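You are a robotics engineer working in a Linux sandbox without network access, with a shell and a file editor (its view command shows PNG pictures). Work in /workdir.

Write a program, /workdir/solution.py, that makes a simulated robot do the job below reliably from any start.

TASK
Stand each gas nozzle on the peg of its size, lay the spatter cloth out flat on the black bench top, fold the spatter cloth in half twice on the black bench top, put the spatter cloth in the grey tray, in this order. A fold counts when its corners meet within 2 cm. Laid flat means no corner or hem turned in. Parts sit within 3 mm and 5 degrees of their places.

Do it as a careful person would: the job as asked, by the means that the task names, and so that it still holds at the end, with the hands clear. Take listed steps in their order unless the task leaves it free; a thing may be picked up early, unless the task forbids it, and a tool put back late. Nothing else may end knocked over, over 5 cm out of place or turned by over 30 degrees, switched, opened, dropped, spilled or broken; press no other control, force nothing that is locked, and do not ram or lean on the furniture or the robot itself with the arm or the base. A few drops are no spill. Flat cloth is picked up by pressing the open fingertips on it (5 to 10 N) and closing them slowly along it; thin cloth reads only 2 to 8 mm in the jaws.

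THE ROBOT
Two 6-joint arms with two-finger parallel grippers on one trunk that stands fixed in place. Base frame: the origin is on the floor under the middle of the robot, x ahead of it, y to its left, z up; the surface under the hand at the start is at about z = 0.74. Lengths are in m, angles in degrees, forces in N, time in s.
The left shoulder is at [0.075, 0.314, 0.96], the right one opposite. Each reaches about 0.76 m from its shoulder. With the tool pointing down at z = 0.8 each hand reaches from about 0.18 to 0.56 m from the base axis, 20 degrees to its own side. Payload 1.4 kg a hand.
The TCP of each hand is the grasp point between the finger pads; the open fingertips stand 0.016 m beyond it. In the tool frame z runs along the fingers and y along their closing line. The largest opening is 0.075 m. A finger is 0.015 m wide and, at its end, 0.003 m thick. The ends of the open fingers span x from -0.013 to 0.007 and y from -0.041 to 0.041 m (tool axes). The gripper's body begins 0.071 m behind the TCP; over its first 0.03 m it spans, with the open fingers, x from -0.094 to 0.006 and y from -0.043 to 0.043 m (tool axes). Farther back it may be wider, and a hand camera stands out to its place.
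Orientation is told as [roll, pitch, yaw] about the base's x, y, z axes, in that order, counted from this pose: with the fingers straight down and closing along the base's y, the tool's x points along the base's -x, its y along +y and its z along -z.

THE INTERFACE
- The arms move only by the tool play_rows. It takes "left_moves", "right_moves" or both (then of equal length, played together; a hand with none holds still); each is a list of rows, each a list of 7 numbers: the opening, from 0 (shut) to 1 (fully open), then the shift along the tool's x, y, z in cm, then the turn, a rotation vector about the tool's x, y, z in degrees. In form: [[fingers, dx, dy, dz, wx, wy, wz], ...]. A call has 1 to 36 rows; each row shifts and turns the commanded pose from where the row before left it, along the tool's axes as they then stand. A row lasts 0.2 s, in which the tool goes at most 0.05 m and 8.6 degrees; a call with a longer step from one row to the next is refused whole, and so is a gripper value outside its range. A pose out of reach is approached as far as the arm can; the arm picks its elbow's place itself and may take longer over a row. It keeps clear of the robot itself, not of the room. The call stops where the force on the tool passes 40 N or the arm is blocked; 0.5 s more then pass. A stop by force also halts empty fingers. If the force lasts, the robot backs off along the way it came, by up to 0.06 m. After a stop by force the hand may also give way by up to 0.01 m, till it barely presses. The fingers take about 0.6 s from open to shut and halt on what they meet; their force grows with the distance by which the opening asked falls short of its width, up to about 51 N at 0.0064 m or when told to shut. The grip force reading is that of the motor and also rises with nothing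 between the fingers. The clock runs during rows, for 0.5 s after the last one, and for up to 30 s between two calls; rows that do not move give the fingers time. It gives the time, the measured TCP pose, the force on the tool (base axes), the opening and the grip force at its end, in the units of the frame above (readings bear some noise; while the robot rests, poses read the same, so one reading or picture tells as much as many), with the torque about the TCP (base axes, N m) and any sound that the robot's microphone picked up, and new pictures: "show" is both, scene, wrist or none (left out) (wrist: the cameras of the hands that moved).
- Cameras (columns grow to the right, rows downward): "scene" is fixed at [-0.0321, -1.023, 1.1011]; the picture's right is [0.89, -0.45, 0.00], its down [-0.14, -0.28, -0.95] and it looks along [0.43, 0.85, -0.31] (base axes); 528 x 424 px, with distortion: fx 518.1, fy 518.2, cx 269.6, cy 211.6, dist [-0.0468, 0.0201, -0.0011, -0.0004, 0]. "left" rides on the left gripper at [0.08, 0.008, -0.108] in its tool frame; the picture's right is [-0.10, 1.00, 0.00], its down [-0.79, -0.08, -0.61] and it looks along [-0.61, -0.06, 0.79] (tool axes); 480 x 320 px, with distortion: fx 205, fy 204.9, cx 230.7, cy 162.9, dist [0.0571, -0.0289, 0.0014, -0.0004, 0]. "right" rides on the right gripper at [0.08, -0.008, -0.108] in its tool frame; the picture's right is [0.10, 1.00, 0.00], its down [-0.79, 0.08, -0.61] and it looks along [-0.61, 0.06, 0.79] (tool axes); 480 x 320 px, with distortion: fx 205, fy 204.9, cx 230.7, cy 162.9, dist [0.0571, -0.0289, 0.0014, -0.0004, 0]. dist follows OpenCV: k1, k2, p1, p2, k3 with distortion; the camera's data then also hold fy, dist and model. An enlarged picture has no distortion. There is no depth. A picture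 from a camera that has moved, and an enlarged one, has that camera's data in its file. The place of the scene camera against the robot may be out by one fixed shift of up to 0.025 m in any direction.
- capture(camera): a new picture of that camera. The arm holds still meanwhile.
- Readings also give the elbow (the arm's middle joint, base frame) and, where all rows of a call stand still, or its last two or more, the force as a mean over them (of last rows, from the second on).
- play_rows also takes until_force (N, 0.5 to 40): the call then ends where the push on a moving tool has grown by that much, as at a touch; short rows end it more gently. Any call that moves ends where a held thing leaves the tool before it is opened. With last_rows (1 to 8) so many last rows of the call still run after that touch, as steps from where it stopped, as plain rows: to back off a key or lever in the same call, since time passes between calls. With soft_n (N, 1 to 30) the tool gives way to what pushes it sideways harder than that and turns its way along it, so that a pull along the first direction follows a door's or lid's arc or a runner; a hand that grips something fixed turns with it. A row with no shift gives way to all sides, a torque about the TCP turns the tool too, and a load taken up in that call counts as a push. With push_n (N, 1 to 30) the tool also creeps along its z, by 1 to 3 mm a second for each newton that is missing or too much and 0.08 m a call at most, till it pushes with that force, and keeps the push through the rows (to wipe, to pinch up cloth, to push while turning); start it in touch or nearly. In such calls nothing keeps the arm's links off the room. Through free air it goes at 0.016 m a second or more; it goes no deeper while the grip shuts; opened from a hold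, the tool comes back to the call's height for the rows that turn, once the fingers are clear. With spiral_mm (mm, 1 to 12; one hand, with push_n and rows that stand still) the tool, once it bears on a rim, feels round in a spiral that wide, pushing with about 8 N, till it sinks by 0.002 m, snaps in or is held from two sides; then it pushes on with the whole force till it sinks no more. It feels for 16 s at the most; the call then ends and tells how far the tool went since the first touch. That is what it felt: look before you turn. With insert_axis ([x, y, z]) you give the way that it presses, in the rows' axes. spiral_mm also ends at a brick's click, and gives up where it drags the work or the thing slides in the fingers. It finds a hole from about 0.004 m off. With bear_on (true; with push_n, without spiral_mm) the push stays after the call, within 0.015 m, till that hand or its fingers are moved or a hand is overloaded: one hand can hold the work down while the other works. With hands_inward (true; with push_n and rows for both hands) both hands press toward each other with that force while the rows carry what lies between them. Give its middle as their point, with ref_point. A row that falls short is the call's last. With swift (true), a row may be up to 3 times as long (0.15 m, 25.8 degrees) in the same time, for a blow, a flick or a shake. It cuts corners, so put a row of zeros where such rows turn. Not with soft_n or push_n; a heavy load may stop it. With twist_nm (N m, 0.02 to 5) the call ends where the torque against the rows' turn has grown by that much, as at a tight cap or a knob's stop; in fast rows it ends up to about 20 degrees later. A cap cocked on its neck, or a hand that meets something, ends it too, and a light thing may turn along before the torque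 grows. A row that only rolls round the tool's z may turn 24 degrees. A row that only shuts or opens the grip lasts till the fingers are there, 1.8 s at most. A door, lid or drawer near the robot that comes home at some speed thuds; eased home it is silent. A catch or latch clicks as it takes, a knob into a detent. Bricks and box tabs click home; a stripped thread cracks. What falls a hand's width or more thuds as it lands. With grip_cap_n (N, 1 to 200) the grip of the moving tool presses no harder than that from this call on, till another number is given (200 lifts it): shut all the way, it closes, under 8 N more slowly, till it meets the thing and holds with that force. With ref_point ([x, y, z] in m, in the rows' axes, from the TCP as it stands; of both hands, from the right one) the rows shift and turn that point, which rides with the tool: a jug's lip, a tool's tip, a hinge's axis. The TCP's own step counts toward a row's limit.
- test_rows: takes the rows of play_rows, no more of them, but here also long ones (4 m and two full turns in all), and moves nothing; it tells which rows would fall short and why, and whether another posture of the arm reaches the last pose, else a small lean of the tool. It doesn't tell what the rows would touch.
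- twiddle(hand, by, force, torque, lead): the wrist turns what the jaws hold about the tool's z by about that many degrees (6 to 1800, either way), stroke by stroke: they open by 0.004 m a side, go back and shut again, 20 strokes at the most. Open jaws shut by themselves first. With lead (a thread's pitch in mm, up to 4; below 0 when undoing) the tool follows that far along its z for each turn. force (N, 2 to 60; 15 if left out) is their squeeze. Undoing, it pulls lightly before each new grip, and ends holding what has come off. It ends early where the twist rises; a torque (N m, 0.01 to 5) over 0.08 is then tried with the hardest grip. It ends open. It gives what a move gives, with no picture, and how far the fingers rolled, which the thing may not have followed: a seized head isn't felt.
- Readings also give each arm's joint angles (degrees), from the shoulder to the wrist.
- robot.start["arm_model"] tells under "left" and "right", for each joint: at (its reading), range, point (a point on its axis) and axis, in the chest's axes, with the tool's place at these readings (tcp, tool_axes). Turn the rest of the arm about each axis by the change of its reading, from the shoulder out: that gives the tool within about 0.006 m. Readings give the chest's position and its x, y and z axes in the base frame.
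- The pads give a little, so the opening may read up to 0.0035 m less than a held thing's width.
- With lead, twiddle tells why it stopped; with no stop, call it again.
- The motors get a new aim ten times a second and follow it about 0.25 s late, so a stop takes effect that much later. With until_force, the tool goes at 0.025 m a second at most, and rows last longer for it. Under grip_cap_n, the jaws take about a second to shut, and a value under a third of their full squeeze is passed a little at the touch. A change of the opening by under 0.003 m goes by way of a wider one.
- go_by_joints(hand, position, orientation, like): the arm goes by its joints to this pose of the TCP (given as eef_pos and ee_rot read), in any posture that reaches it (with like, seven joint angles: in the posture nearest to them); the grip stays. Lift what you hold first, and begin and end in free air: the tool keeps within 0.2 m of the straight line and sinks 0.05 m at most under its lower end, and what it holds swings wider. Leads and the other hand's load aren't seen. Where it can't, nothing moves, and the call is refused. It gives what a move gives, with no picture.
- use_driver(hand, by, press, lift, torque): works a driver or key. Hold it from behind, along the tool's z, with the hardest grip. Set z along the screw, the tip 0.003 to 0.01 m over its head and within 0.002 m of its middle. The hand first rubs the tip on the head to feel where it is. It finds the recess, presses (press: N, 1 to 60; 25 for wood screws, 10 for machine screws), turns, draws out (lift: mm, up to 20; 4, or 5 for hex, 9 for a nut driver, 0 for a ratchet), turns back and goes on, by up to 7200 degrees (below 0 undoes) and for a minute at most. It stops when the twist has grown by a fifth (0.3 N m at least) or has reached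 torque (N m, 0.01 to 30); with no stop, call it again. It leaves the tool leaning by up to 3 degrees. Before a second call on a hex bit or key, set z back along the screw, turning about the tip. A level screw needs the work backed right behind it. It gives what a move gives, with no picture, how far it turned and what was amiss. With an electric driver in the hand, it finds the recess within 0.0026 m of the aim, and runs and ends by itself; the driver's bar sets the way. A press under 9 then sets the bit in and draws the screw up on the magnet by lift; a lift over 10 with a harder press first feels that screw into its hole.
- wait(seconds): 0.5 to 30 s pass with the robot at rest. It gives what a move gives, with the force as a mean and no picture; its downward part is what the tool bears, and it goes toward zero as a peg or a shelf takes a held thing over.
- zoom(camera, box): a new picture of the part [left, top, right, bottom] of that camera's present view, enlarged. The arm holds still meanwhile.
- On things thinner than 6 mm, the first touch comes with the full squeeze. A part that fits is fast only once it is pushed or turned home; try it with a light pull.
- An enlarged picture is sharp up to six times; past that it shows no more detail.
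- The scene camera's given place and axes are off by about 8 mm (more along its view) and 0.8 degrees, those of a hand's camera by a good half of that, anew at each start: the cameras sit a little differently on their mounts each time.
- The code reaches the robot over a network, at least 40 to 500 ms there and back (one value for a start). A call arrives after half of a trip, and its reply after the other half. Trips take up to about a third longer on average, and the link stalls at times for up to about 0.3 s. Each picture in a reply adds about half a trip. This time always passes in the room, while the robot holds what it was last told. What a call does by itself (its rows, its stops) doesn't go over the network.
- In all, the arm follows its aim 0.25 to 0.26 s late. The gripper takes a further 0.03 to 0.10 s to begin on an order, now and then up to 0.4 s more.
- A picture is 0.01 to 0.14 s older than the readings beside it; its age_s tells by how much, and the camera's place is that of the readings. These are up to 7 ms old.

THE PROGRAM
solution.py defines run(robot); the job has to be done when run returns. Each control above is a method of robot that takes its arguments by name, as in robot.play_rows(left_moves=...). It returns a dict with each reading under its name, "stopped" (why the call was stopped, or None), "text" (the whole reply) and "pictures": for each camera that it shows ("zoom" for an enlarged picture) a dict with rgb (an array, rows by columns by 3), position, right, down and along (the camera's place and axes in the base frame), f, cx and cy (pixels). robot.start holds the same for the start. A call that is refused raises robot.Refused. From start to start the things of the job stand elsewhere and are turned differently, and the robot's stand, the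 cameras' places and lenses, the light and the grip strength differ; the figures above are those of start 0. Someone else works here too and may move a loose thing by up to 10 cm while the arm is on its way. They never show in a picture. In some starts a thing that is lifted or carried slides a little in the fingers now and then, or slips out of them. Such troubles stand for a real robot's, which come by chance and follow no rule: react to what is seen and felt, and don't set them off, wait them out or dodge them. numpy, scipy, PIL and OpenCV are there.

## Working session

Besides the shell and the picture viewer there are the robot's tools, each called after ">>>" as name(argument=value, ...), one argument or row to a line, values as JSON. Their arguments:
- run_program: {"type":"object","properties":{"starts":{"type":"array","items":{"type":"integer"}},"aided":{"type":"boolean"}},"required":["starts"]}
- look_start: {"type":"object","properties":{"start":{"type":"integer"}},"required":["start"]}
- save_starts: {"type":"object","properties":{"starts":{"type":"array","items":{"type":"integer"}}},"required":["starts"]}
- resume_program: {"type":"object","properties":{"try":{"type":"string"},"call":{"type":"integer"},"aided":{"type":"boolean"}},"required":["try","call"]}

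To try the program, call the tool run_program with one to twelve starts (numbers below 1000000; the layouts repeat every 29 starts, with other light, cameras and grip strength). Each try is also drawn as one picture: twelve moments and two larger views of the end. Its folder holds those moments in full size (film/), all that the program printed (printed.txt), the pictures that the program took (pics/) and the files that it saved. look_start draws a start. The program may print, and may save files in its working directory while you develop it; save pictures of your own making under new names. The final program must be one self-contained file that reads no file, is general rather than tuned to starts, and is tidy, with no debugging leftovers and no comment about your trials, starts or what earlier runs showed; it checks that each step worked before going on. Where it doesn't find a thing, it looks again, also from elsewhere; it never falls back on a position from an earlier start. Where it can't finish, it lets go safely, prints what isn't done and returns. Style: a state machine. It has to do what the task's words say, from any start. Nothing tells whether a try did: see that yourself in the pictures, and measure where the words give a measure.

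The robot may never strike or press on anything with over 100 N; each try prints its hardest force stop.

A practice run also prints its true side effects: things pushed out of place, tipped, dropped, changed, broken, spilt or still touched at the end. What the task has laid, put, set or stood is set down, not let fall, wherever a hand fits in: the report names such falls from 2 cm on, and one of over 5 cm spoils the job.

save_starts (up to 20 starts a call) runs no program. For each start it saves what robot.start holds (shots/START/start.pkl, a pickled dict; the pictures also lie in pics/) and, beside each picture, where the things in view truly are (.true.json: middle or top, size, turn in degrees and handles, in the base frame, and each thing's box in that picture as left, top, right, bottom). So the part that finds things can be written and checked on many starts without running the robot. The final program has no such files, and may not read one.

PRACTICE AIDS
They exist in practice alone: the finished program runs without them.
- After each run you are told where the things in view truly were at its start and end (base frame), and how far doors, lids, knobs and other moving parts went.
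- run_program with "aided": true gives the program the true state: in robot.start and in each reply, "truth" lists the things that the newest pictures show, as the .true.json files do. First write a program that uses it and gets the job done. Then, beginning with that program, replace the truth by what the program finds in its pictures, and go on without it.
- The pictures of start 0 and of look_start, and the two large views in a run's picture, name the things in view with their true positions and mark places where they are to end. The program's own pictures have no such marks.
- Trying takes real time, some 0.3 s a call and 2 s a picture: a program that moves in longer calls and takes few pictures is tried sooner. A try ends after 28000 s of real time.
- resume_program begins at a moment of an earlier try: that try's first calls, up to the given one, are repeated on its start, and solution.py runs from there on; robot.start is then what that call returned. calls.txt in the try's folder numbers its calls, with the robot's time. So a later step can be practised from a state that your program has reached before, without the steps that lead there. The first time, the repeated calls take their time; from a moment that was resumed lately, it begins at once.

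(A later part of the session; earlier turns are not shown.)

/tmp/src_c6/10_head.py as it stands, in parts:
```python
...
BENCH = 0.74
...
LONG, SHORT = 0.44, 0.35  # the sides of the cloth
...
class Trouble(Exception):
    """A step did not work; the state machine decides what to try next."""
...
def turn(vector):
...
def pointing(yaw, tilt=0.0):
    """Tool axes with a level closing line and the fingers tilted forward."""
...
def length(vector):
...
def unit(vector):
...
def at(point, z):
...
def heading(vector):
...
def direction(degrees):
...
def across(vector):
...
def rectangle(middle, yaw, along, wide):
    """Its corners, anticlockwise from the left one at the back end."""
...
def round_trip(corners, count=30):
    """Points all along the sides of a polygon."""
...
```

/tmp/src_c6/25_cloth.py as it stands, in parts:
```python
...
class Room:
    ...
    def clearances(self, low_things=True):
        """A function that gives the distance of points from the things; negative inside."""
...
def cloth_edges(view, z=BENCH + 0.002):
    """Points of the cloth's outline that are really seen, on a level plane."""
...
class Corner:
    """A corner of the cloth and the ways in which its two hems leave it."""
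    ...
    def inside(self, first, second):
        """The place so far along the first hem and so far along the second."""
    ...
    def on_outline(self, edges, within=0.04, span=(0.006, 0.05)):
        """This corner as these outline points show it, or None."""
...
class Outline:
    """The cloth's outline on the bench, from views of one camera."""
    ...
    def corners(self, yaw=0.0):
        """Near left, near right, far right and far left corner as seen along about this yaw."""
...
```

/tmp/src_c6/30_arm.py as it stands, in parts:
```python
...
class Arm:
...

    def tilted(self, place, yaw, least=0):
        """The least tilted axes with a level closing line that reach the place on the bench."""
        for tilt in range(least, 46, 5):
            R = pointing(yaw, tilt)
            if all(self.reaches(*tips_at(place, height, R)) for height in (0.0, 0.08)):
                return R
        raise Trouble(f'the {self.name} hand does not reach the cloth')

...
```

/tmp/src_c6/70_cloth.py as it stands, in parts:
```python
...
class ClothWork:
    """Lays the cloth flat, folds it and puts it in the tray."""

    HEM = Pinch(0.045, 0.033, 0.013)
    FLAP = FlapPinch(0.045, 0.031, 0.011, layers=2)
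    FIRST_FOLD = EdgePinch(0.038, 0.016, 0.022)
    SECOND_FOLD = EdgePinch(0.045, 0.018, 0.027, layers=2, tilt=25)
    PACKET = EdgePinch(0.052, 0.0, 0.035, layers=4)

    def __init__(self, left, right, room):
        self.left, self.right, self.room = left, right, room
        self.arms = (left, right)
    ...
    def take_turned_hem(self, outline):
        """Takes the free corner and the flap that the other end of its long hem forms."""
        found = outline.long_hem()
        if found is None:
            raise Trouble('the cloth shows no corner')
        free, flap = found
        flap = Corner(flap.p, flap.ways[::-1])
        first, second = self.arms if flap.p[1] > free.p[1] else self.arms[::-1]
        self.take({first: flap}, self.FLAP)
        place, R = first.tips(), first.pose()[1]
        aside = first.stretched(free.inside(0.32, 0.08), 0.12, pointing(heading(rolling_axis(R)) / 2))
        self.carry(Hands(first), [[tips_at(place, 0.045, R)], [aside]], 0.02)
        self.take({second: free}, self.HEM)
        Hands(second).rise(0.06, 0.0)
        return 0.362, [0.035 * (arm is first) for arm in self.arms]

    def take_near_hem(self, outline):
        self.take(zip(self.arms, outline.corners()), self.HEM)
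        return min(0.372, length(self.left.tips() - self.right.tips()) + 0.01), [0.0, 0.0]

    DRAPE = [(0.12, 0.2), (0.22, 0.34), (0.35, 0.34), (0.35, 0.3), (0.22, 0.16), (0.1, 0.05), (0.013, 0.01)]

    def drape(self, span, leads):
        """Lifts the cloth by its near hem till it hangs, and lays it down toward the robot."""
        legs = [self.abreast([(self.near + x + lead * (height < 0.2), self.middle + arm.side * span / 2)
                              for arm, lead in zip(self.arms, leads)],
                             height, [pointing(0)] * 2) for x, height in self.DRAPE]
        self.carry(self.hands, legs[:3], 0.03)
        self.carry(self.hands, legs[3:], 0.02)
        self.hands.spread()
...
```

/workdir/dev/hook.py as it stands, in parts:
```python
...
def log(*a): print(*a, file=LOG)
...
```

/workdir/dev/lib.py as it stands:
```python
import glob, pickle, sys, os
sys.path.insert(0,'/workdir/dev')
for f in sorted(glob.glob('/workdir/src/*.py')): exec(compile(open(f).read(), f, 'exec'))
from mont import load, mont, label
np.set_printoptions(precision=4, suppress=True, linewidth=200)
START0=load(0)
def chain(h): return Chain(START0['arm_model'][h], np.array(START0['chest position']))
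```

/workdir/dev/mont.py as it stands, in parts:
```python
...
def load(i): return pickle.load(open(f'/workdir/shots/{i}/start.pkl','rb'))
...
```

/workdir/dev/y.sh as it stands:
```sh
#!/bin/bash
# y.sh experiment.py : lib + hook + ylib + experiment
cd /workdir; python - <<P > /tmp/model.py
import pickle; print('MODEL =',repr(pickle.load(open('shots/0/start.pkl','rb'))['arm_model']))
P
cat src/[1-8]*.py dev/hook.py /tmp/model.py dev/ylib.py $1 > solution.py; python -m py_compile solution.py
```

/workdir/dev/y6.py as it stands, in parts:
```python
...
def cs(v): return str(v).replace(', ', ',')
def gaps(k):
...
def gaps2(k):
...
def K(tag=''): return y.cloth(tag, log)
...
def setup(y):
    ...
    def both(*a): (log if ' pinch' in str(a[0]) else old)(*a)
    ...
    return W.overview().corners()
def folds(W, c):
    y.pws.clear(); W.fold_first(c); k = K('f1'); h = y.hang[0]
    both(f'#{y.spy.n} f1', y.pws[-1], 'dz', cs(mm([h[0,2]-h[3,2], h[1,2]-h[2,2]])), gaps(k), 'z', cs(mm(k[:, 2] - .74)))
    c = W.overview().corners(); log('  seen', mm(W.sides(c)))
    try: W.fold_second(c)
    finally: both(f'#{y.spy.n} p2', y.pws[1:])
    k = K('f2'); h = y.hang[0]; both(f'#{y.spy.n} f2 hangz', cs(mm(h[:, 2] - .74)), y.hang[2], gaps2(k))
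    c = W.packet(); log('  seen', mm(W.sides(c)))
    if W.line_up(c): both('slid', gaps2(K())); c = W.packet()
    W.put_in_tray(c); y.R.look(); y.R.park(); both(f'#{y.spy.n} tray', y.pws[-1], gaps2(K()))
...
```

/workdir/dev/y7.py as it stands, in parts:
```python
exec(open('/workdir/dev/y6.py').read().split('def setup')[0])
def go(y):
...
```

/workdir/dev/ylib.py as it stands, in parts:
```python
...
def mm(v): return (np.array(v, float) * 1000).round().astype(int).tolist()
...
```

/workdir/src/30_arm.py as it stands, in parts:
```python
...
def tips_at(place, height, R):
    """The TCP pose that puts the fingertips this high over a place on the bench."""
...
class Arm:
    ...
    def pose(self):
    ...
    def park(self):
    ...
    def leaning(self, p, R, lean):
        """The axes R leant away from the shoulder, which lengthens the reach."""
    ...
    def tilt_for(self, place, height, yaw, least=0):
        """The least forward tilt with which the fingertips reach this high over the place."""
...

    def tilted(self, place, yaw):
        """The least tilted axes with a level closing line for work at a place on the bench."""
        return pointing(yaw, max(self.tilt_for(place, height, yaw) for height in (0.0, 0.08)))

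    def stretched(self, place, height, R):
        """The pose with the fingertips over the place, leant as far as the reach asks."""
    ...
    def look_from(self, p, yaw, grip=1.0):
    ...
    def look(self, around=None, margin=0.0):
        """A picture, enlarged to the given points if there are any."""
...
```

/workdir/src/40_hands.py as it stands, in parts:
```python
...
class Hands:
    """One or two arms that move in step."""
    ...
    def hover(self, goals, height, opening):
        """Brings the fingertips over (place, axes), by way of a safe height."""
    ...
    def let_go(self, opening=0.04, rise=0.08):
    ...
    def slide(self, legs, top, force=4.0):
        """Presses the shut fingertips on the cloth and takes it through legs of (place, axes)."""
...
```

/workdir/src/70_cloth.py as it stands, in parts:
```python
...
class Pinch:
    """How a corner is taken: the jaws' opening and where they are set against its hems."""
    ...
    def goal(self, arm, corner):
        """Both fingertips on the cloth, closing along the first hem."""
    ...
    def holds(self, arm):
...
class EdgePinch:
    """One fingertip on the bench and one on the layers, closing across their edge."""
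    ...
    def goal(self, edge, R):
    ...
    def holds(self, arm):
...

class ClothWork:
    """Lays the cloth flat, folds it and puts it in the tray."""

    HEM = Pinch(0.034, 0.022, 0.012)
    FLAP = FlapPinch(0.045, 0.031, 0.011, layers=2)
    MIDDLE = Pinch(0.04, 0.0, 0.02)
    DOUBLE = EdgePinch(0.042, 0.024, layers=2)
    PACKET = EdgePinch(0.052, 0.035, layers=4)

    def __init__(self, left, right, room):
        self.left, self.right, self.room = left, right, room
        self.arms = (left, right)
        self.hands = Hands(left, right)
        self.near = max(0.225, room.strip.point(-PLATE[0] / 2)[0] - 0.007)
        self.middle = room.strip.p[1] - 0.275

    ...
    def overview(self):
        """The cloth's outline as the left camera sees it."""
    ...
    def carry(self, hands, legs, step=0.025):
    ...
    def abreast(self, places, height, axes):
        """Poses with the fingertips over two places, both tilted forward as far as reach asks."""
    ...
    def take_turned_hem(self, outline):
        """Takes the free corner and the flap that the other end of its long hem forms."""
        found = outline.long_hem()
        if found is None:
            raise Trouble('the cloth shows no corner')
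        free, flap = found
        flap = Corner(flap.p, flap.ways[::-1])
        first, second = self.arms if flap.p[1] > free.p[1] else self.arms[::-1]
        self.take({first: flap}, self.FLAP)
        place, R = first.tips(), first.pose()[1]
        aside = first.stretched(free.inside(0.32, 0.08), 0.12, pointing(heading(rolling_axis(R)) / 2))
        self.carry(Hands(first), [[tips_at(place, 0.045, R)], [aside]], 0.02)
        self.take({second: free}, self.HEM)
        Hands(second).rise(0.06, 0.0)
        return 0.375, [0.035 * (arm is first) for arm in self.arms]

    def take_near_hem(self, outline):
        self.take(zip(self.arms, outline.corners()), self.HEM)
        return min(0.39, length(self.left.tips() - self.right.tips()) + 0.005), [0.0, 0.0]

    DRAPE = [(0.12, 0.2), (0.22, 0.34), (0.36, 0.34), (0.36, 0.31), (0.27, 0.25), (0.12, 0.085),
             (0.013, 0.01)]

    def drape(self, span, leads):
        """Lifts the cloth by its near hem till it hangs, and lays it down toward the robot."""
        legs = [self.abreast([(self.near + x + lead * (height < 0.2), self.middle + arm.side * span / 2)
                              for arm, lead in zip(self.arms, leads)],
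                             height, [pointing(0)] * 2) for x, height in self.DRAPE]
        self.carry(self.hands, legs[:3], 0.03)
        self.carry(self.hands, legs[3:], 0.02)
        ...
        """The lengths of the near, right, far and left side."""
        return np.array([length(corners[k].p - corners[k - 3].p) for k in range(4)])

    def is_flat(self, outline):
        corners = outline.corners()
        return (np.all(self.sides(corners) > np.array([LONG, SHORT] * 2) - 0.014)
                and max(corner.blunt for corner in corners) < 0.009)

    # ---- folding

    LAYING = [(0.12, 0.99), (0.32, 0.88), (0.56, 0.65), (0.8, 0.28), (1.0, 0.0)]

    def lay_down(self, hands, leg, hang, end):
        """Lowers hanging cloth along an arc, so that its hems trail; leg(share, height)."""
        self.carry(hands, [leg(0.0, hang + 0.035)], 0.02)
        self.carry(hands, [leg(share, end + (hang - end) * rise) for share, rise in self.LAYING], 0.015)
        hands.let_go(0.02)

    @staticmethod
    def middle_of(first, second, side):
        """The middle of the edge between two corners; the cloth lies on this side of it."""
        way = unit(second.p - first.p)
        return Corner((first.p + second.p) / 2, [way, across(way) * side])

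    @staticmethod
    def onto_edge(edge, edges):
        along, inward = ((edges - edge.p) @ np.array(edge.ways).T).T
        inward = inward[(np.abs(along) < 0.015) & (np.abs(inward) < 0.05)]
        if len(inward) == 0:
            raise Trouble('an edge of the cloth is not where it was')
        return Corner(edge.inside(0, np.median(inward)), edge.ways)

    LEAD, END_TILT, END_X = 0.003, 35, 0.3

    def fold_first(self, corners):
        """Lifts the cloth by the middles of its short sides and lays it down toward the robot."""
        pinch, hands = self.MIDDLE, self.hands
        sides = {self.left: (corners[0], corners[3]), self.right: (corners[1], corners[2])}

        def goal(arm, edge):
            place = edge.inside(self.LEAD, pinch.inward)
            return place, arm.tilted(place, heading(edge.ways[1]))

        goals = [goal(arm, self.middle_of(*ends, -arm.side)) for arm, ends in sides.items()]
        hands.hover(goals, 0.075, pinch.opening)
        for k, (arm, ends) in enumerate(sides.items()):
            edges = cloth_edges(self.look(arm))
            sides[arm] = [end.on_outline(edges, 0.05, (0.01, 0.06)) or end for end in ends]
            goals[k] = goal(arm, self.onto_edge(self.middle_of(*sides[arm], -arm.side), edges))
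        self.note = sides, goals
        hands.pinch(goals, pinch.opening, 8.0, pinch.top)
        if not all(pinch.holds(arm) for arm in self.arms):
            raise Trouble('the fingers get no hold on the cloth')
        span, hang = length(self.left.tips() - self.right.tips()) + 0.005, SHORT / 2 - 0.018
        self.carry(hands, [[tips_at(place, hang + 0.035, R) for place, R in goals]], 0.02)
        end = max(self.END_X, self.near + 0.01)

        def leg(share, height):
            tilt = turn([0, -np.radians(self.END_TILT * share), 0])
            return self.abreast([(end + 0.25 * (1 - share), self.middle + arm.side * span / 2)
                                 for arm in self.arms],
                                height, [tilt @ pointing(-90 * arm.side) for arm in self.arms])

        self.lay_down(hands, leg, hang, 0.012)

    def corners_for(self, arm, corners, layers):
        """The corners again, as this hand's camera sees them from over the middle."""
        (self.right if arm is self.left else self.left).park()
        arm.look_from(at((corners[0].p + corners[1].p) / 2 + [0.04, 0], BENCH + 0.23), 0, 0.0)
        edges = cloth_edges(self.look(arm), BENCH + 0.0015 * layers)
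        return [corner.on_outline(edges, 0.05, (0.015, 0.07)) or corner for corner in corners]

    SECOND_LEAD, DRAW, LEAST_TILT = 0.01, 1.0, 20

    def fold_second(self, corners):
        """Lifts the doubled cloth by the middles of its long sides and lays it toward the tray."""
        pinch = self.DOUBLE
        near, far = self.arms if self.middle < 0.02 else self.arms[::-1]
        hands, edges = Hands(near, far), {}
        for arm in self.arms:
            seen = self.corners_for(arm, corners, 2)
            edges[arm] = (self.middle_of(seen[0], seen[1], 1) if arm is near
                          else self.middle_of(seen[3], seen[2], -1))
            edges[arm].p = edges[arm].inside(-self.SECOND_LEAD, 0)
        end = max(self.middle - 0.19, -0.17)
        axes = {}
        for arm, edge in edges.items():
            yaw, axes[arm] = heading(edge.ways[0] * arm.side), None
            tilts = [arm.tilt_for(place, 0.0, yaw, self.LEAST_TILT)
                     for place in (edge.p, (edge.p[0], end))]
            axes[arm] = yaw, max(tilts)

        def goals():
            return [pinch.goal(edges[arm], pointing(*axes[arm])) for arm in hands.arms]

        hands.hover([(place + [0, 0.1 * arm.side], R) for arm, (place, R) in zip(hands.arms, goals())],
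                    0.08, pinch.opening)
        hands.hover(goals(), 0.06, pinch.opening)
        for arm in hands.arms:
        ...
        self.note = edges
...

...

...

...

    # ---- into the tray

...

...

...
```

>>> resume_program(
  try="044_start24",
  call=90,
  aided=true,
)

```text
start 24: the program ran to its end; ended at 235 s after 42 calls; force stops 0; side effects: none; picture: runs/045_start24/film.png
truly, at the start (base frame, m): ten millimetre gas nozzle middle [0.445, 0.476, 0.756], turned -54.0 degrees; thirteen millimetre gas nozzle middle [0.465, 0.385, 0.758], turned 42.0 degrees; sixteen millimetre gas nozzle middle [0.304, 0.328, 0.759], turned -142.0 degrees; nineteen millimetre gas nozzle middle [0.616, 0.382, 0.761], turned 107.0 degrees; twenty-two millimetre gas nozzle middle [0.546, 0.419, 0.762], turned 110.0 degrees; twenty-five millimetre gas nozzle middle [0.381, 0.366, 0.763], turned -153.0 degrees; spatter cloth middle [0.501, -0.042, 0.745], its own corners [[0.464, -0.07, 0.744], [0.352, -0.252, 0.741], [0.384, -0.123, 0.742], [0.686, 0.163, 0.765]], 52% lying open; black bench top top [0.6, -0.03, 0.74], turned -90.0 degrees; grey tray top [0.484, -0.429, 0.744], turned -70.0 degrees; grey tray middle [0.484, -0.429, 0.757], turned -70.0 degrees; wide bush middle [0.445, 0.79, 0.757], turned -90.0 degrees
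truly, at the end (base frame, m): ten millimetre gas nozzle middle [0.445, 0.476, 0.756], turned -54.0 degrees; thirteen millimetre gas nozzle middle [0.465, 0.385, 0.758], turned 42.0 degrees; sixteen millimetre gas nozzle middle [0.304, 0.328, 0.759], turned -142.0 degrees; nineteen millimetre gas nozzle middle [0.616, 0.382, 0.761], turned 107.0 degrees; twenty-two millimetre gas nozzle middle [0.546, 0.419, 0.762], turned 110.0 degrees; twenty-five millimetre gas nozzle middle [0.381, 0.366, 0.763], turned -153.0 degrees; spatter cloth middle [0.379, -0.09, 0.752], its own corners [[0.315, 0.098, 0.741], [0.35, -0.101, 0.741], [0.482, -0.039, 0.741], [0.466, -0.022, 0.741]], 30% lying open; black bench top top [0.6, -0.03, 0.74], turned -90.0 degrees; grey tray top [0.484, -0.429, 0.744], turned -70.0 degrees; grey tray middle [0.484, -0.429, 0.757], turned -70.0 degrees
start [-13,12][-6,8] [[451, 219, 741], [459, -222, 741], [465, -230, 743], [464, 207, 741]]
mid [368, -17] 0.22938953083610159 [442, 173, 448, 156]
#23 pinch [('r', 11.1)]
[[84, 212], [92, -182], [99, -187], [96, 196]]
hang [[29, 132, -208], [-11, -119, -206], [102, -1, -185], [92, 36, -181]]
held max 215 0-1[-34,199] 3-2[-17,18] 0-3[-149,118] 1-2[-132,-63] z[1,1,1,1]
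f2 max 216 0-1[-35,199] 3-2[-16,17] 0-3[-151,120] 1-2[-132,-62] z[1,1,1,1]
real 532
```

```bash
cd /workdir; python dev/pk.py a 3 0.9 045_start24=3:
```

```text
(no output)
```

View /workdir/view/a.png

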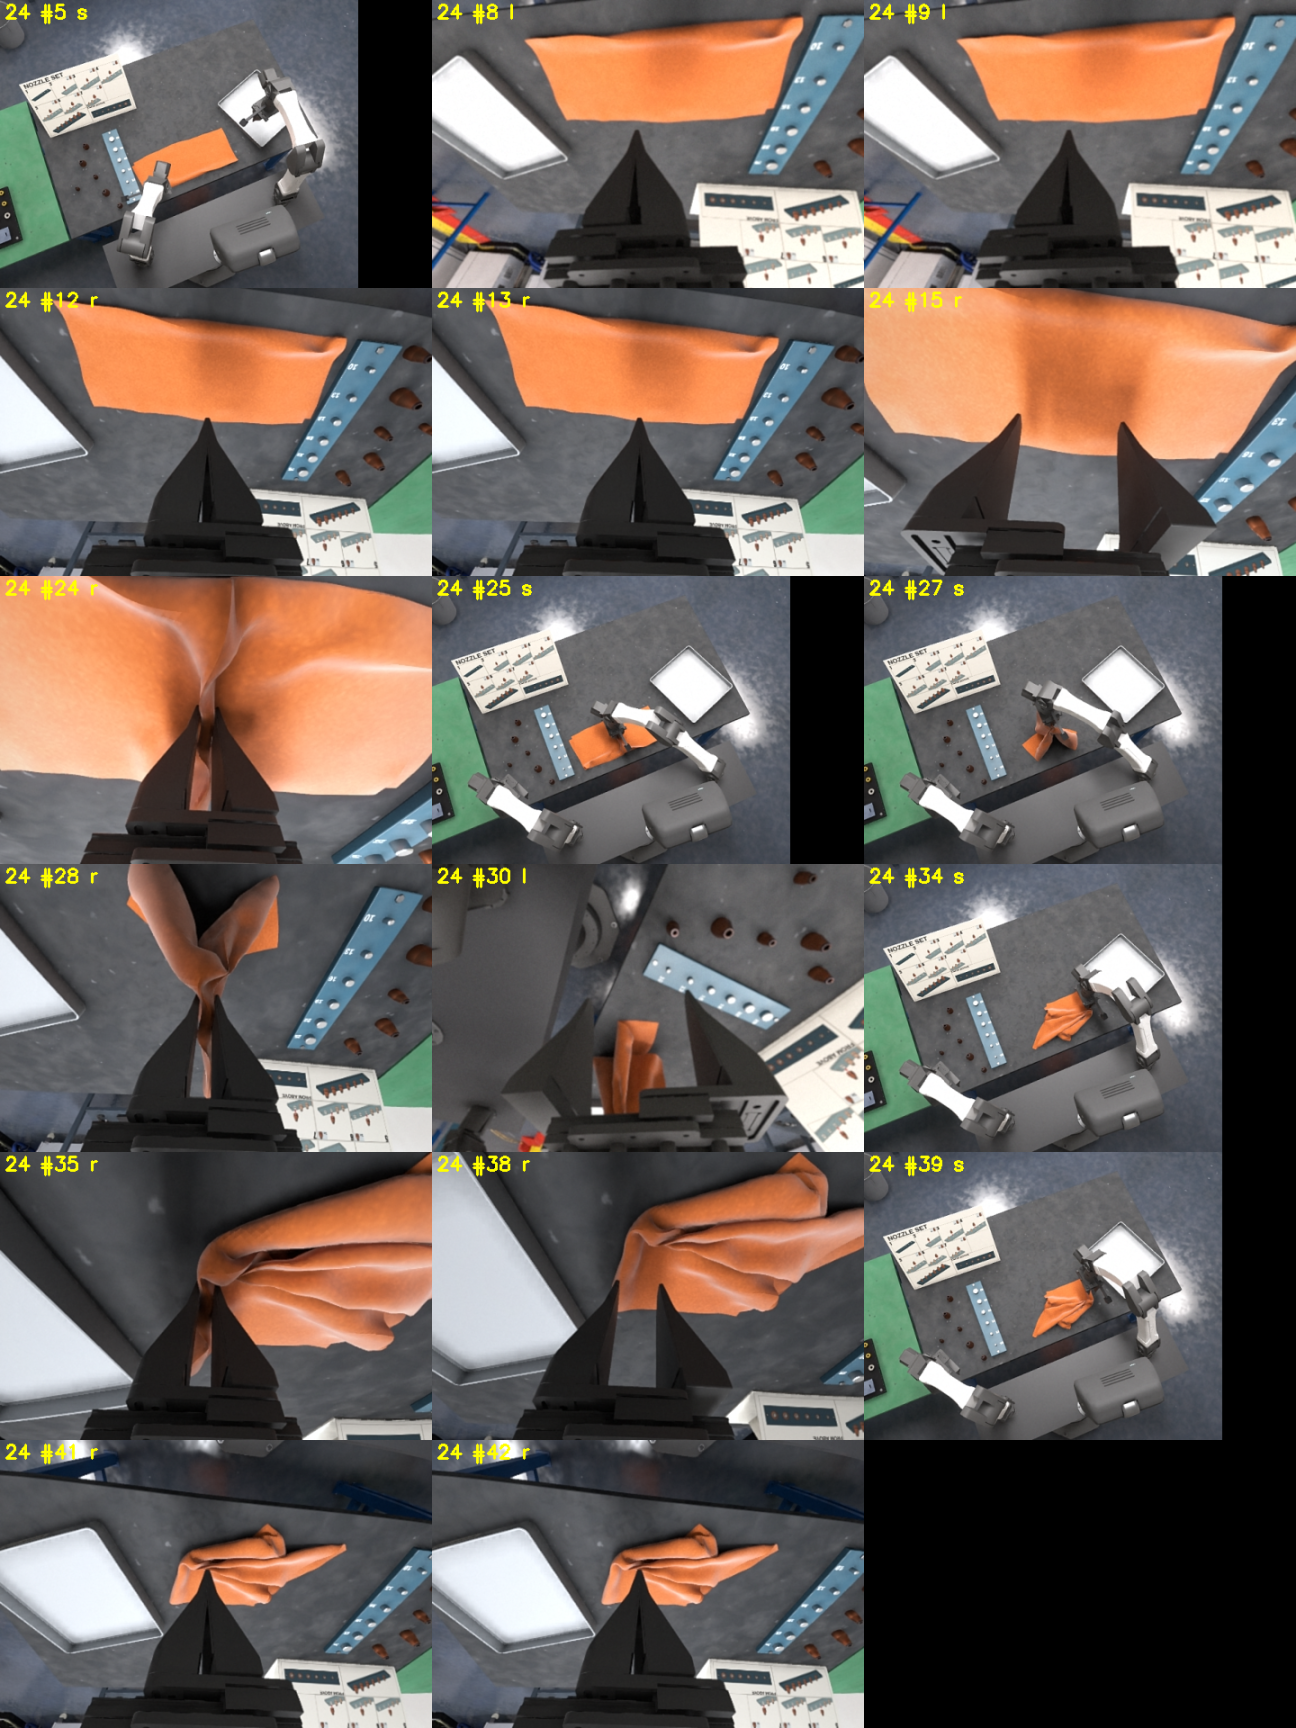

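```bash
cd /workdir; grep -h -B2 -A3 "f1 turned" runs/*/printed.txt | cut -c1-150 | head -40; sed -n '/def turn_round/,/^    # ----/p' /tmp/src_c6/70_cloth.py | head -30; python - <<'E'
import pickle
m=pickle.load(open('shots/0/start.pkl','rb'))['arm_model']
print(m['left']['range'], m['right']['range'])
import glob,json,numpy as np
for k in range(29):
    f=glob.glob(f'shots/{k}/**/*.true.json',recursive=True)
    T={}
    for g in f:
        for t in json.load(open(g)):
            T[t['name']+('F' if t['name']=='grey tray' and 'top' in t else '')]=t
    b=T['black bench top']['top']; t=T.get('grey tray')
    c=t.get('centre',t.get('middle')) if t else None
    print(k,b[:2],t and np.round(np.subtract(c[:2],b[:2]),2).tolist(), t and round((t['yaw']+45)%90-45),end=' | ')
E
```

```text
  used [9, 23] moved [[0, 0], [-1, 3]]
  seen [444, 202, 461, 197]
#146 f1 turned gaps [11, 50] [-3, 22] 0.55 18
  seen [200, 460, 215, 461] [275, 39] [736, 21]
#171 pinch [('l', 1.8), ('r', 2.5)]
#183 pinch [('l', 1.8), ('r', 1.8)]
--
  used [38, 19] moved [[-5, -2], [4, -1]]
  seen [454, 162, 439, 141]
#158 f1 turned gaps [8, -44] [-5, -59] 0.48 30
  seen [150, 457, 188, 431] [245, 66] [676, 75]
#188 pinch [('l', 0.0), ('r', 0.0)]
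#206 pinch [('l', 0.0), ('r', 0.0)]
--
  used [21, 30] moved [[-2, 0], [2, 11]]
  seen [446, 163, 458, 156]
#155 f1 turned gaps [4, -44] [-7, -51] 0.48 20
  seen [160, 447, 192, 464] [296, 74] [760, 66]
#185 pinch [('l', 1.6), ('r', 2.5)]
#203 pinch [('l', 2.5), ('r', 1.8)]
    def turn_round(self, corners):
        """Turns the once folded cloth on the bench till its long side points ahead."""
        clearance = self.room.clearances()
        start = np.mean([corner.p for corner in corners], axis=0)
        start_yaw = heading(corners[1].p + corners[2].p - corners[0].p - corners[3].p)

        def room(middle, yaw):
            return min(clearance(round_trip(rectangle(middle, yaw, LONG, SHORT / 2))).min(), 0.025)

        ends = [(np.array([self.near + 0.02, y]) + direction(yaw) * LONG / 2, yaw)
                for y in self.middle + np.arange(-0.2, 0.1, 0.01) for yaw in range(-15, 16, 5)]
        end, end_yaw = max(ends, key=lambda o: room(*o) - 4e-4 * abs(o[1]) - 0.03 * abs(o[0][1]))
        offsets = np.mgrid[-4:3, -4:9].reshape(2, -1).T * 0.01
        legs = []
        for share in np.linspace(0, 1, 8):
            middle, yaw = start + (end - start) * share, start_yaw + (end_yaw - start_yaw) * share
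            if 0 < share < 1:
                middle = middle + max(offsets, key=lambda o: room(middle + o, yaw) - 0.3 * length(o))
            places = [middle - direction(yaw) * self.SPAN * arm.side for arm in self.arms]
            axes = [arm.leaning(at(place, 0), pointing(yaw + 45 - 45 * arm.side), 20 * share)
                    for arm, place in zip(self.arms, places)]
            legs.append([(place, arm.stretched(place, 0.0, R)[1])
                         for arm, place, R in zip(self.arms, places, axes)])
        self.hands.slide(legs, 0.003)

    SPAN = 0.125

    # ---- into the tray
[[-148.0, 173.0], [-88.0, 118.0], [0.0, 0.0], [2.0, 175.0], [-88.0, 88.0], [2.0, 178.0], [-118.0, 118.0]] [[-148.0, 173.0], [-88.0, 118.0], [0.0, 0.0], [2.0, 175.0], [-88.0, 88.0], [2.0, 178.0], [-118.0, 118.0]]Traceback (most recent call last):
  File "<stdin>", line 10, in <module>
TypeError: string indices must be integers, not 'str'
```

```bash
cd /workdir; grep -h -B4 "f1 turned" runs/*/printed.txt | grep f1 | cut -c1-100; python - <<'E'
import glob,json,numpy as np
for k in range(29):
    f=glob.glob(f'shots/{k}/**/*.true.json',recursive=True)
    T={}
    for g in f:
        J=json.load(open(g)); J=J if isinstance(J,list) else [v for v in J.values() if isinstance(v,list)][0]
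        for t in J:
            T[t['name']+('F' if t['name']=='grey tray' and 'top' in t else '')]=t
    if 'black bench top' not in T: continue
    b=T['black bench top']['top']; t=T.get('grey tray')
    c=t.get('centre',t.get('middle')) if t else None
    y=t and [v for kk,v in t.items() if 'turn' in kk or 'yaw' in kk][0]
    print(k,b[:2],t and np.round(np.subtract(c[:2],b[:2]),2).tolist(), t and round((y+45)%90-45),end=' | ')
E
S=.0025 Y=.6 python dev/crop.py a 4 044_start1=0 044_start3=0 044_start5=0 044_start10=0 044_start14=0 044_start16=0 044_start21=0 044_start24=0
```

```text
#127 f1 gaps [45, -1] [22, 6] 0.54 18
#146 f1 turned gaps [11, 50] [-3, 22] 0.55 18
#139 f1 gaps [-43, -10] [-58, 4] 0.47 30
#158 f1 turned gaps [8, -44] [-5, -59] 0.48 30
#136 f1 gaps [-41, -5] [-52, 2] 0.48 20
#155 f1 turned gaps [4, -44] [-7, -51] 0.48 20
0 [0.6, -0.03] [-0.15, -0.42] -5 | 1 [0.55, 0.02] None None | 2 [0.55, -0.03] None None | 3 [0.6, 0.07] None None | 4 [0.5, 0.02] None None | 5 [0.6, -0.03] None None | 6 [0.6, 0.07] [-0.15, -0.44] 0 | 7 [0.5, -0.08] None None | 8 [0.6, 0.07] None None | 9 [0.6, 0.02] None None | 10 [0.6, -0.03] None None | 11 [0.6, -0.08] None None | 12 [0.6, -0.08] None None | 13 [0.6, 0.12] [-0.13, -0.4] -11 | 14 [0.5, 0.02] None None | 15 [0.5, -0.03] [-0.18, -0.37] 1 | 16 [0.6, 0.02] [-0.15, -0.4] 18 | 17 [0.55, -0.08] [-0.11, -0.38] 5 | 18 [0.55, -0.03] None None | 19 [0.55, 0.02] [-0.1, -0.41] -2 | 20 [0.55, -0.03] None None | 21 [0.6, 0.12] None None | 22 [0.5, 0.02] [-0.12, -0.41] -2 | 23 [0.6, 0.07] [-0.06, -0.37] 8 | 24 [0.6, -0.03] [-0.12, -0.4] 20 | 25 [0.55, -0.08] [-0.16, -0.41] 14 | 26 [0.5, -0.08] None None | 27 [0.55, -0.13] [-0.17, -0.37] 3 | 28 [0.6, 0.02] None None | 
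```

View /workdir/view/a.png

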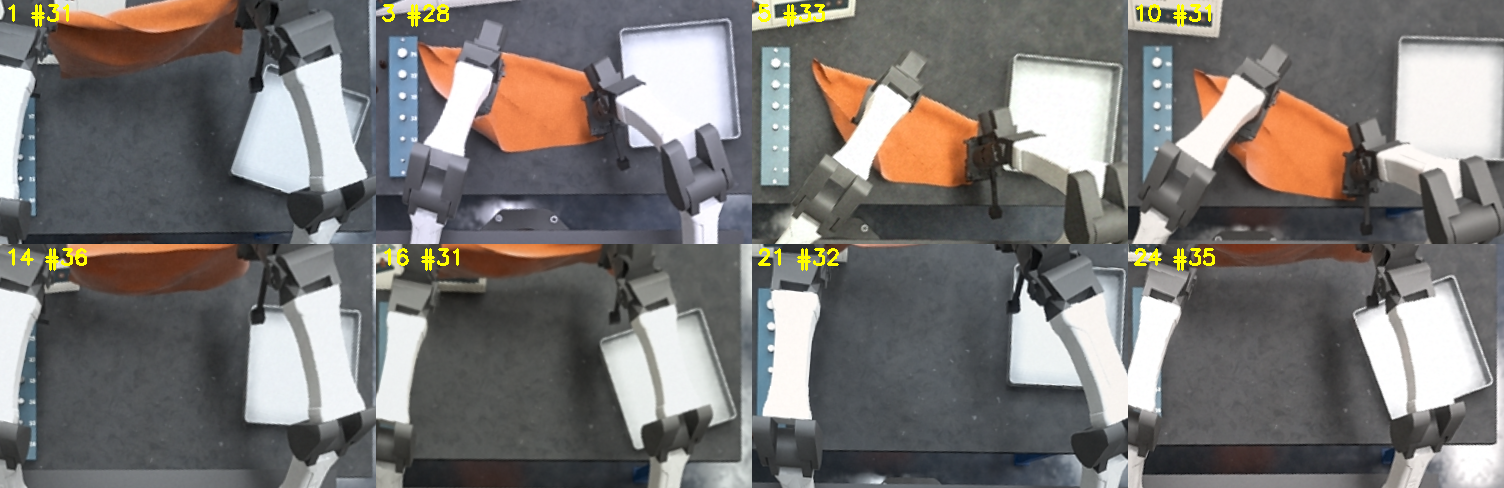

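```bash
cd /workdir; cp -r src /tmp/src_c7; python - <<'E'
s=open('src/70_cloth.py').read()
a=s.index("    # ---- folding"); 
s=s[:a]+'''    # ---- folding

    @staticmethod
    def middle_of(first, second, side):
        """The middle of the edge between two corners; the cloth lies on this side of it."""
        way = unit(second.p - first.p)
        return Corner((first.p + second.p) / 2, [way, across(way) * side])

    @staticmethod
    def onto_edge(edge, edges):
        along, inward = ((edges - edge.p) @ np.array(edge.ways).T).T
        inward = inward[(np.abs(along) < 0.015) & (np.abs(inward) < 0.05)]
        if len(inward) == 0:
            raise Trouble('an edge of the cloth is not where it was')
        return Corner(edge.inside(0, np.median(inward)), edge.ways)

    def measure_sides(self, corners, fold):
        """The two corners and the middle of each hand's side, as that hand sees them."""
        sides = {self.left: (corners[0], corners[3]), self.right: (corners[1], corners[2])}
        middles = [self.middle_of(*ends, -arm.side) for arm, ends in sides.items()]
        self.hands.hover([(edge.inside(0, -fold.aside), arm.tilted(edge.p, heading(edge.ways[1])))
                          for arm, edge in zip(self.arms, middles)], fold.length / 4.5, fold.opening)
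        for k, (arm, ends) in enumerate(sides.items()):
            edges = cloth_edges(self.look(arm), BENCH + fold.top)
            sides[arm] = [end.on_outline(edges, 0.05, (0.012, 0.07)) or end for end in ends]
            middles[k] = self.onto_edge(self.middle_of(*sides[arm], -arm.side), edges)
        return sides, middles

    def imbalance(self, arm, ends, fold):
        """How much longer the near half of the held side is than the far half, or None."""
        edges, tips = cloth_edges(self.look(arm), BENCH + fold.top), arm.tips()[:2]
        guesses = [Corner(end.p + unit(tips - end.p) * fold.opening * 0.7, end.ways) for end in ends]
        near, far = (guess.on_outline(edges, 0.05, (0.008, 0.05)) for guess in guesses)
        if near is None or far is None:
            return None
        return length(near.p - tips) - length(far.p - tips)

    def take_middles(self, corners, fold):
        sides, middles = self.measure_sides(corners, fold)
        places = [edge.inside(fold.lead, inward) for edge, inward in zip(middles, fold.inward)]
        goals = [(place, arm.tilted(place, heading(edge.ways[1]), fold.tilt))
                 for arm, place, edge in zip(self.arms, places, middles)]
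        self.hands.hover(goals, 0.06, fold.opening)
        self.hands.pinch(goals, fold.opening, fold.force, fold.top)
        self.carry(self.hands, [[tips_at(place, fold.peek, R) for place, R in goals]], 0.015)
        self.note = [self.imbalance(arm, sides[arm], fold) for arm in self.arms]
        return goals

    def fold(self, corners, fold, end):
        """Lifts the cloth by the middles of two sides and lays it down toward the robot.

        The hands come down along an arc, so that both halves trail behind the crease.
        """
        goals = self.take_middles(corners, fold)
        span = length(self.left.tips() - self.right.tips()) + 0.004
        hang = (fold.length - fold.opening) / 2 + 0.002
        self.carry(self.hands, [[tips_at(place, hang + 0.035, R) for place, R in goals]], 0.02)

        def leg(share, height):
            tilt = turn([0, -np.radians(fold.end_tilt * share), 0])
            return self.abreast([end + [(hang + 0.09) * (1 - share), arm.side * span / 2]
                                 for arm in self.arms], height,
                                [tilt @ pointing(-90 * arm.side, fold.tilt) for arm in self.arms])

        self.carry(self.hands, [leg(0.0, hang + 0.035)], 0.02)
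        self.carry(self.hands, [leg(share, 0.012 + (hang - 0.012) * rise)
                                for share, rise in self.LAYING], 0.015)
        self.hands.let_go(0.025)

    def fold_first(self, corners):
        self.fold(corners, self.FIRST_FOLD, np.array([max(0.28, self.near), self.middle]))

    def fold_second(self, corners):
        self.fold(corners, self.SECOND_FOLD,
                  np.array([max(0.27, self.near), min(self.middle + 0.06, 0.06)]))

    def turn_round(self, corners):
        """Turns the once folded cloth on the bench till its long side points ahead."""
        clearance = self.room.clearances()
        start = np.mean([corner.p for corner in corners], axis=0)
        start_yaw = heading(corners[1].p + corners[2].p - corners[0].p - corners[3].p)

        def room(middle, yaw):
            return min(clearance(round_trip(rectangle(middle, yaw, LONG, SHORT / 2))).min(), 0.02)

        ends = [(np.array([self.near - 0.015, y]) + direction(yaw) * LONG / 2, yaw)
                for y in self.middle + np.arange(-0.2, 0.15, 0.01) for yaw in range(-20, 6, 5)]
        end, end_yaw = max(ends, key=lambda o: room(*o) - 3e-4 * abs(o[1]) - 0.03 * abs(o[0][1]))
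        offsets = np.mgrid[-4:3, -4:9].reshape(2, -1).T * 0.01
        legs = []
        for share in np.linspace(0, 1, 7):
            middle, yaw = start + (end - start) * share, start_yaw + (end_yaw - start_yaw) * share
            if 0 < share < 1:
                middle = middle + max(offsets, key=lambda o: room(middle + o, yaw) - 0.3 * length(o))
            places = [middle - direction(yaw) * 0.125 * arm.side for arm in self.arms]
            axes = [arm.leaning(at(place, 0), pointing(yaw + 45 - 45 * arm.side), 20 * share)
                    for arm, place in zip(self.arms, places)]
            legs.append([(place, arm.stretched(place, 0.0, R)[1])
                         for arm, place, R in zip(self.arms, places, axes)])
        self.hands.slide(legs, 0.003)

    # ---- into the tray

    def packet(self, place):
        """The folded cloth's outline as the right camera sees it."""
        self.left.park()
        self.right.look_from(at(place - [0.05, 0.03], 0.95), 0, 0.0)
        outline = Outline([self.look(self.right)], BENCH + 0.005)
        if not outline.found:
            raise Trouble('the cloth is not to be seen')
        return outline

    def put_in_tray(self, corners):
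        """Draws the folded cloth by the middle of its right side low over the tray's rim."""
        arm, tray, pinch = self.right, self.room.tray, self.PACKET
        hands, edge = Hands(arm), self.middle_of(corners[1], corners[2], 1)
        for attempt in range(3):
            R = arm.tilted(edge.p, heading(edge.ways[0]))
            hands.hover([pinch.goal(edge, R)], 0.075, pinch.opening)
            view = self.look(arm, [at(edge.p, BENCH)], 0.07)
            edge = self.onto_edge(edge, cloth_edges(view, BENCH + 0.008))
            hands.pinch([pinch.goal(edge, R)], pinch.opening, 8.0 + attempt, pinch.top, [edge.ways[1]])
            if pinch.holds(arm):
                break
            hands.let_go(pinch.opening, 0.04)
        else:
            raise Trouble('the fingers get no hold on the folded cloth')
        legs = [[tips_at(arm.tips(), 0.03, arm.pose()[1])]]
        legs += [[arm.stretched(tray.p + tray.way * far, height, pointing(tray.yaw))]
                 for far, height in ((-0.23, 0.05), (-0.15, 0.08), (0.02, 0.08), (0.07, 0.05),
                                     (0.07, 0.022))]
        self.carry(hands, legs[:4])
        self.carry(hands, legs[4:], 0.015)
        hands.let_go(0.03, 0.14)
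'''
s=s.replace('''class ClothWork:''','''class Fold:
    """How the cloth is taken for a fold that halves this length."""

    def __init__(self, length, layers, opening, inward, lead, tilt):
        self.length, self.layers, self.opening = length, layers, opening
        self.inward, self.lead, self.tilt = inward, lead, tilt
        self.top, self.force, self.end_tilt = 0.0015 * layers, 9.0, 25
        self.aside, self.peek = (-0.02, 0.04) if layers == 1 else (0.04, 0.08)


class ClothWork:''')
s=s.replace('''    HEM = Pinch(0.034, 0.022, 0.012)''','''    HEM = Pinch(0.045, 0.033, 0.013)''')
s=s.replace('''    MIDDLE = Pinch(0.04, 0.0, 0.02)
    DOUBLE = EdgePinch(0.042, 0.024, layers=2)
''','''    FIRST_FOLD = Fold(SHORT, 1, 0.045, (0.02, 0.02), 0.004, 0)
    SECOND_FOLD = Fold(LONG, 2, 0.065, (0.022, 0.016), 0.006, 30)
    LAYING = [(0.12, 0.99), (0.32, 0.88), (0.56, 0.65), (0.8, 0.28), (1.0, 0.0)]
''')
s=s.replace('return 0.375, [','return 0.362, [').replace('min(0.39, length','min(0.372, length')
s=s.replace('''    DRAPE = [(0.12, 0.2), (0.22, 0.34), (0.36, 0.34), (0.36, 0.31), (0.27, 0.25), (0.12, 0.085),
             (0.013, 0.01)]''','''    DRAPE = [(0.12, 0.2), (0.22, 0.34), (0.35, 0.34), (0.35, 0.3), (0.22, 0.16), (0.1, 0.05),
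             (0.013, 0.01)]''')
open('src/70_cloth.py','w').write(s)
s=open('src/30_arm.py').read()
s=s.replace('''    def tilted(self, place, yaw):''','''    def tilted(self, place, yaw, least=0):''').replace('''        return pointing(yaw, max(self.tilt_for(place, height, yaw) for height in (0.0, 0.08)))''','''        return pointing(yaw, max(self.tilt_for(place, height, yaw, least) for height in (0.0, 0.08)))''')
open('src/30_arm.py','w').write(s)
E
python - <<'E'
s=open('/workdir/dev/y6.py').read()
s=s[:s.index('def folds')]+'''def second(W, c):
    W.turn_round(c); k = K('turned'); both(f'#{y.spy.n} turned', gaps(k), mm(k[0]), mm(k[2]))
    c = W.overview().corners(); log('  seen', mm(W.sides(c)))
    y.pws.clear(); W.fold_second(c); k = K('f2'); h = y.hang[0]
    both(f'#{y.spy.n} f2', y.pws[-1], 'imb', cs([v and round(v * 1000) for v in W.note]), 'hangz', cs(mm(h[:, 2] - .74)), gaps2(k))
    c = W.packet(k[0, :2] - [.11, .08]).corners(); log('  seen', mm(W.sides(c)))
    W.put_in_tray(c); y.R.look(); y.R.park(); both(f'#{y.spy.n} tray', y.pws[-1], gaps2(K()))
'''
open('/workdir/dev/ycl.py','w').write(s)
open('/workdir/dev/y8.py','w').write('''exec(open('/workdir/dev/ycl.py').read())
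def go(y):
    W = setup(y); second(W, W.overview().corners())
''')
E
dev/y.sh dev/y8.py
```

```text
(no output)
```

>>> resume_program(
  try="044_start24",
  call=90,
  aided=true,
)

```text
start 24: the program ran to its end; ended at 374 s after 105 calls; force stops 0; side effects: none; picture: runs/046_start24/film.png
truly, at the start (base frame, m): ten millimetre gas nozzle middle [0.445, 0.476, 0.756], turned -54.0 degrees; thirteen millimetre gas nozzle middle [0.465, 0.385, 0.758], turned 42.0 degrees; sixteen millimetre gas nozzle middle [0.304, 0.328, 0.759], turned -142.0 degrees; nineteen millimetre gas nozzle middle [0.616, 0.382, 0.761], turned 107.0 degrees; twenty-two millimetre gas nozzle middle [0.546, 0.419, 0.762], turned 110.0 degrees; twenty-five millimetre gas nozzle middle [0.381, 0.366, 0.763], turned -153.0 degrees; spatter cloth middle [0.501, -0.042, 0.745], its own corners [[0.464, -0.07, 0.744], [0.352, -0.252, 0.741], [0.384, -0.123, 0.742], [0.686, 0.163, 0.765]], 52% lying open; black bench top top [0.6, -0.03, 0.74], turned -90.0 degrees; grey tray top [0.484, -0.429, 0.744], turned -70.0 degrees; grey tray middle [0.484, -0.429, 0.757], turned -70.0 degrees; wide bush middle [0.445, 0.79, 0.757], turned -90.0 degrees
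truly, at the end (base frame, m): ten millimetre gas nozzle middle [0.445, 0.476, 0.756], turned -54.0 degrees; thirteen millimetre gas nozzle middle [0.465, 0.385, 0.758], turned 42.0 degrees; sixteen millimetre gas nozzle middle [0.304, 0.328, 0.759], turned -142.0 degrees; nineteen millimetre gas nozzle middle [0.616, 0.382, 0.761], turned 107.0 degrees; twenty-two millimetre gas nozzle middle [0.546, 0.419, 0.762], turned 110.0 degrees; twenty-five millimetre gas nozzle middle [0.381, 0.366, 0.763], turned -153.0 degrees; spatter cloth middle [0.464, -0.343, 0.753], its own corners [[0.63, -0.3, 0.755], [0.56, -0.448, 0.745], [0.494, -0.204, 0.742], [0.391, -0.143, 0.743]], 49% lying open; black bench top top [0.6, -0.03, 0.74], turned -90.0 degrees; grey tray top [0.484, -0.429, 0.744], turned -70.0 degrees; grey tray middle [0.484, -0.429, 0.757], turned -70.0 degrees
#22 turned [-13,-11][-11,-5] [268, 77, 741] [708, 38, 743]
#65 f2 [2.9,2.0] imb [51,21] hangz [8,8,42,39] max 184 0-1[-18,66] 3-2[-5,14] 0-3[24,-113] 1-2[37,-165] z[1,5,3,3]
#104 tray [7.1] max 349 0-1[70,148] 3-2[-103,61] 0-3[239,-157] 1-2[66,-244] z[15,5,2,3]
real 569
```

```bash
cd /workdir; python - <<'E'
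import pickle
P=pickle.load(open('runs/046_start24/log.pkl','rb'))
print(' '.join(f"{p['n']}{p['cam'][0]}" for p in P))
E
sed -n '/^#3[0-9] /,/^#56 /p' runs/046_start24/log.txt | cut -c1-260 | head -30
```

```text
1l 2r 5r 8l 9l 22s 25l 26l 28l 29l 31l 32l 34l 35l 37l 38r 53l 54r 56s 58s 60l 61r 62s 65s 68r 69r 71r 82r 83s 87r 97r 98s 101r 105s
#30 t=218.3 play_rows {'left_moves': 7} | l [0.3877, -0.0886, 0.9904] [-17.3, -6.4, 23.8] F[-2.3, 3.8, -1.6] w0.0 38.9
#31 t=218.3 capture {'camera': 'left'}
#32 t=218.3 capture {'camera': 'left'}
#33 t=222.4 play_rows {'left_moves': 11} | l [0.3392, 0.2287, 0.9875] [0.6, 1.5, -56.7] F[2.1, 0.6, 0.2] w0.0 38.2
#34 t=222.4 capture {'camera': 'left'}
#35 t=222.4 capture {'camera': 'left'}
  seen [159, 442, 184, 451]
#36 t=228.2 play_rows {'left_moves': 16, 'right_moves': 16} | l [0.4905, 0.1089, 0.864] [0.4, -3.2, -94.0] F[-1.8, -0.1, 0.3] w0.0649 0.0 | r [0.4748, -0.1459, 0.8622] [-0.6, -1.3, 79.4] F[-0.8, -1.3, 0.6] w0.0649 0.0
#37 t=228.2 capture {'camera': 'left'}
#38 t=228.2 capture {'camera': 'right'}
#39 t=231.0 play_rows {'left_moves': 5, 'right_moves': 5} | l [0.5028, 0.0621, 0.8189] [-0.4, -28.7, -93.2] F[0.6, -1.0, 0.5] w0.0649 0.1 | r [0.4785, -0.1027, 0.8142] [0.7, -30.2, 81.5] F[1.8, 0.7, 0.2] w0.0649 0.1
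#40 t=232.0 play_rows {'left_moves': 1, 'right_moves': 1} | l [0.4981, 0.066, 0.7987] [-0.6, -28.6, -92.7] F[2.6, -0.9, 0.6] w0.0649 0.1 | r [0.4807, -0.1047, 0.8066] [-0.5, -31.2, 81.9] F[1.6, 0.9, -0.2] w0.0649 0.1
#41 t=233.5 play_rows {'left_moves': 3, 'right_moves': 3} | l [0.4957, 0.0672, 0.7683] [-2.5, -28.7, -91.9] F[-1.0, 0.5, 1.0] w0.0649 0.0 | r [0.4843, -0.1035, 0.7813] [-1.6, -31.7, 82.9] F[0.0, 0.6, 0.6] w0.0649 0.0
#42 t=234.5 play_rows {'left_moves': 1, 'right_moves': 1} | l [0.5, 0.0646, 0.7691] [-1.2, -29.1, -92.6] F[0.2, -0.8, 0.4] w0.0649 0.0 | r [0.4788, -0.1056, 0.7709] [0.3, -30.9, 81.9] F[-3.8, -0.7, -0.1] w0.0649 0.0
#43 t=237.7 play_rows {'left_moves': 12, 'right_moves': 12} | l [0.4968, 0.0692, 0.7567] [-1.5, -27.9, -92.5] F[-0.1, 0.1, 9.3] w0.0649 0.0 | r [0.478, -0.1067, 0.7592] [1.0, -30.0, 81.5] F[-2.3, -0.6, 8.7] w0.0648 0.0
#44 t=239.2 play_rows {'left_moves': 3, 'right_moves': 3} | l [0.4968, 0.0692, 0.7567] [-1.5, -27.9, -92.5] F[-0.8, -0.5, 7.9] w0.0649 0.3 | r [0.4778, -0.1062, 0.759] [0.6, -30.2, 81.7] F[-0.4, 0.2, 9.8] w0.0648 0.0
#45 t=240.6 play_rows {'left_moves': 3, 'right_moves': 3} | l [0.4968, 0.0692, 0.7567] [-1.5, -27.9, -92.5] F[0.5, 0.5, 8.1] w0.0649 0.4 | r [0.4772, -0.1056, 0.7588] [0.4, -30.2, 81.9] F[-0.3, 1.8, 9.4] w0.0648 0.0
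#46 t=242.0 play_rows {'left_moves': 3, 'right_moves': 3} | l [0.4967, 0.0692, 0.7567] [-1.5, -27.9, -92.5] F[-0.3, 0.2, 8.5] w0.0649 0.2 | r [0.4768, -0.1055, 0.7587] [-0.3, -30.6, 82.2] F[1.5, -0.6, 9.6] w0.0649 0.0
#47 t=243.4 play_rows {'left_moves': 3, 'right_moves': 3} | l [0.4967, 0.0692, 0.7567] [-1.5, -27.9, -92.5] F[-0.2, 0.3, 9.9] w0.0649 0.1 | r [0.4768, -0.1055, 0.7587] [-0.3, -30.6, 82.2] F[1.1, 0.6, 8.1] w0.0649 0.1
#48 t=244.9 play_rows {'left_moves': 3, 'right_moves': 3} | l [0.4967, 0.0692, 0.7567] [-1.5, -27.9, -92.4] F[0.3, -0.3, 8.3] w0.0649 0.1 | r [0.4772, -0.1064, 0.7587] [-0.2, -30.6, 82.0] F[-0.7, -1.1, 8.7] w0.0649 0.0
#49 t=246.3 play_rows {'left_moves': 3, 'right_moves': 3} | l [0.4967, 0.0692, 0.7567] [-1.5, -27.9, -92.4] F[0.0, -0.6, 8.6] w0.0649 0.0 | r [0.4769, -0.1059, 0.7586] [-0.1, -30.5, 82.0] F[-0.7, -0.5, 7.2] w0.0649 0.1
#50 t=276.3 play_rows {'left_moves': 17, 'right_moves': 17} | l [0.4966, 0.0686, 0.7584] [-1.9, -28.1, -92.1] F[0.4, 0.3, 10.1] w0.0039 50.0 | r [0.4768, -0.1052, 0.7588] [0.2, -30.5, 81.8] F[-0.3, -0.8, 8.9] w0.0022 49.8
#51 t=277.8 play_rows {'left_moves': 3, 'right_moves': 3} | l [0.4982, 0.0677, 0.7602] [-1.5, -28.9, -92.3] F[2.2, -0.6, 2.0] w0.0029 49.7 | r [0.4784, -0.1031, 0.7618] [-0.2, -31.1, 82.1] F[0.6, -0.1, 0.8] w0.002 50.1
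#51 pinch [('l', 2.9), ('r', 2.0)]
   tips off [[-1, 2, 4], [-2, 1, 2]]
#52 t=279.9 play_rows {'left_moves': 6, 'right_moves': 6} | l [0.497, 0.0659, 0.8239] [-1.8, -28.2, -92.4] F[-0.7, 0.0, -1.4] w0.0029 49.9 | r [0.4792, -0.1035, 0.8308] [0.5, -30.8, 81.9] F[-2.2, -0.4, -0.7] w0.002 49.4
#53 t=279.9 capture {'camera': 'left'}
#54 t=279.9 capture {'camera': 'right'}
#55 t=283.2 play_rows {'left_moves': 8, 'right_moves': 8} | l [0.4972, 0.0659, 0.9721] [0.1, -28.9, -93.1] F[-3.0, 0.3, -1.1] w0.0029 50.3 | r [0.4774, -0.1062, 0.9902] [-1.7, -31.4, 82.7] F[-2.4, -0.2, -0.8] w0.002 49.7 {'left hand out of reach, approached as
#56 t=283.2 capture {'camera': 'scene'}
```

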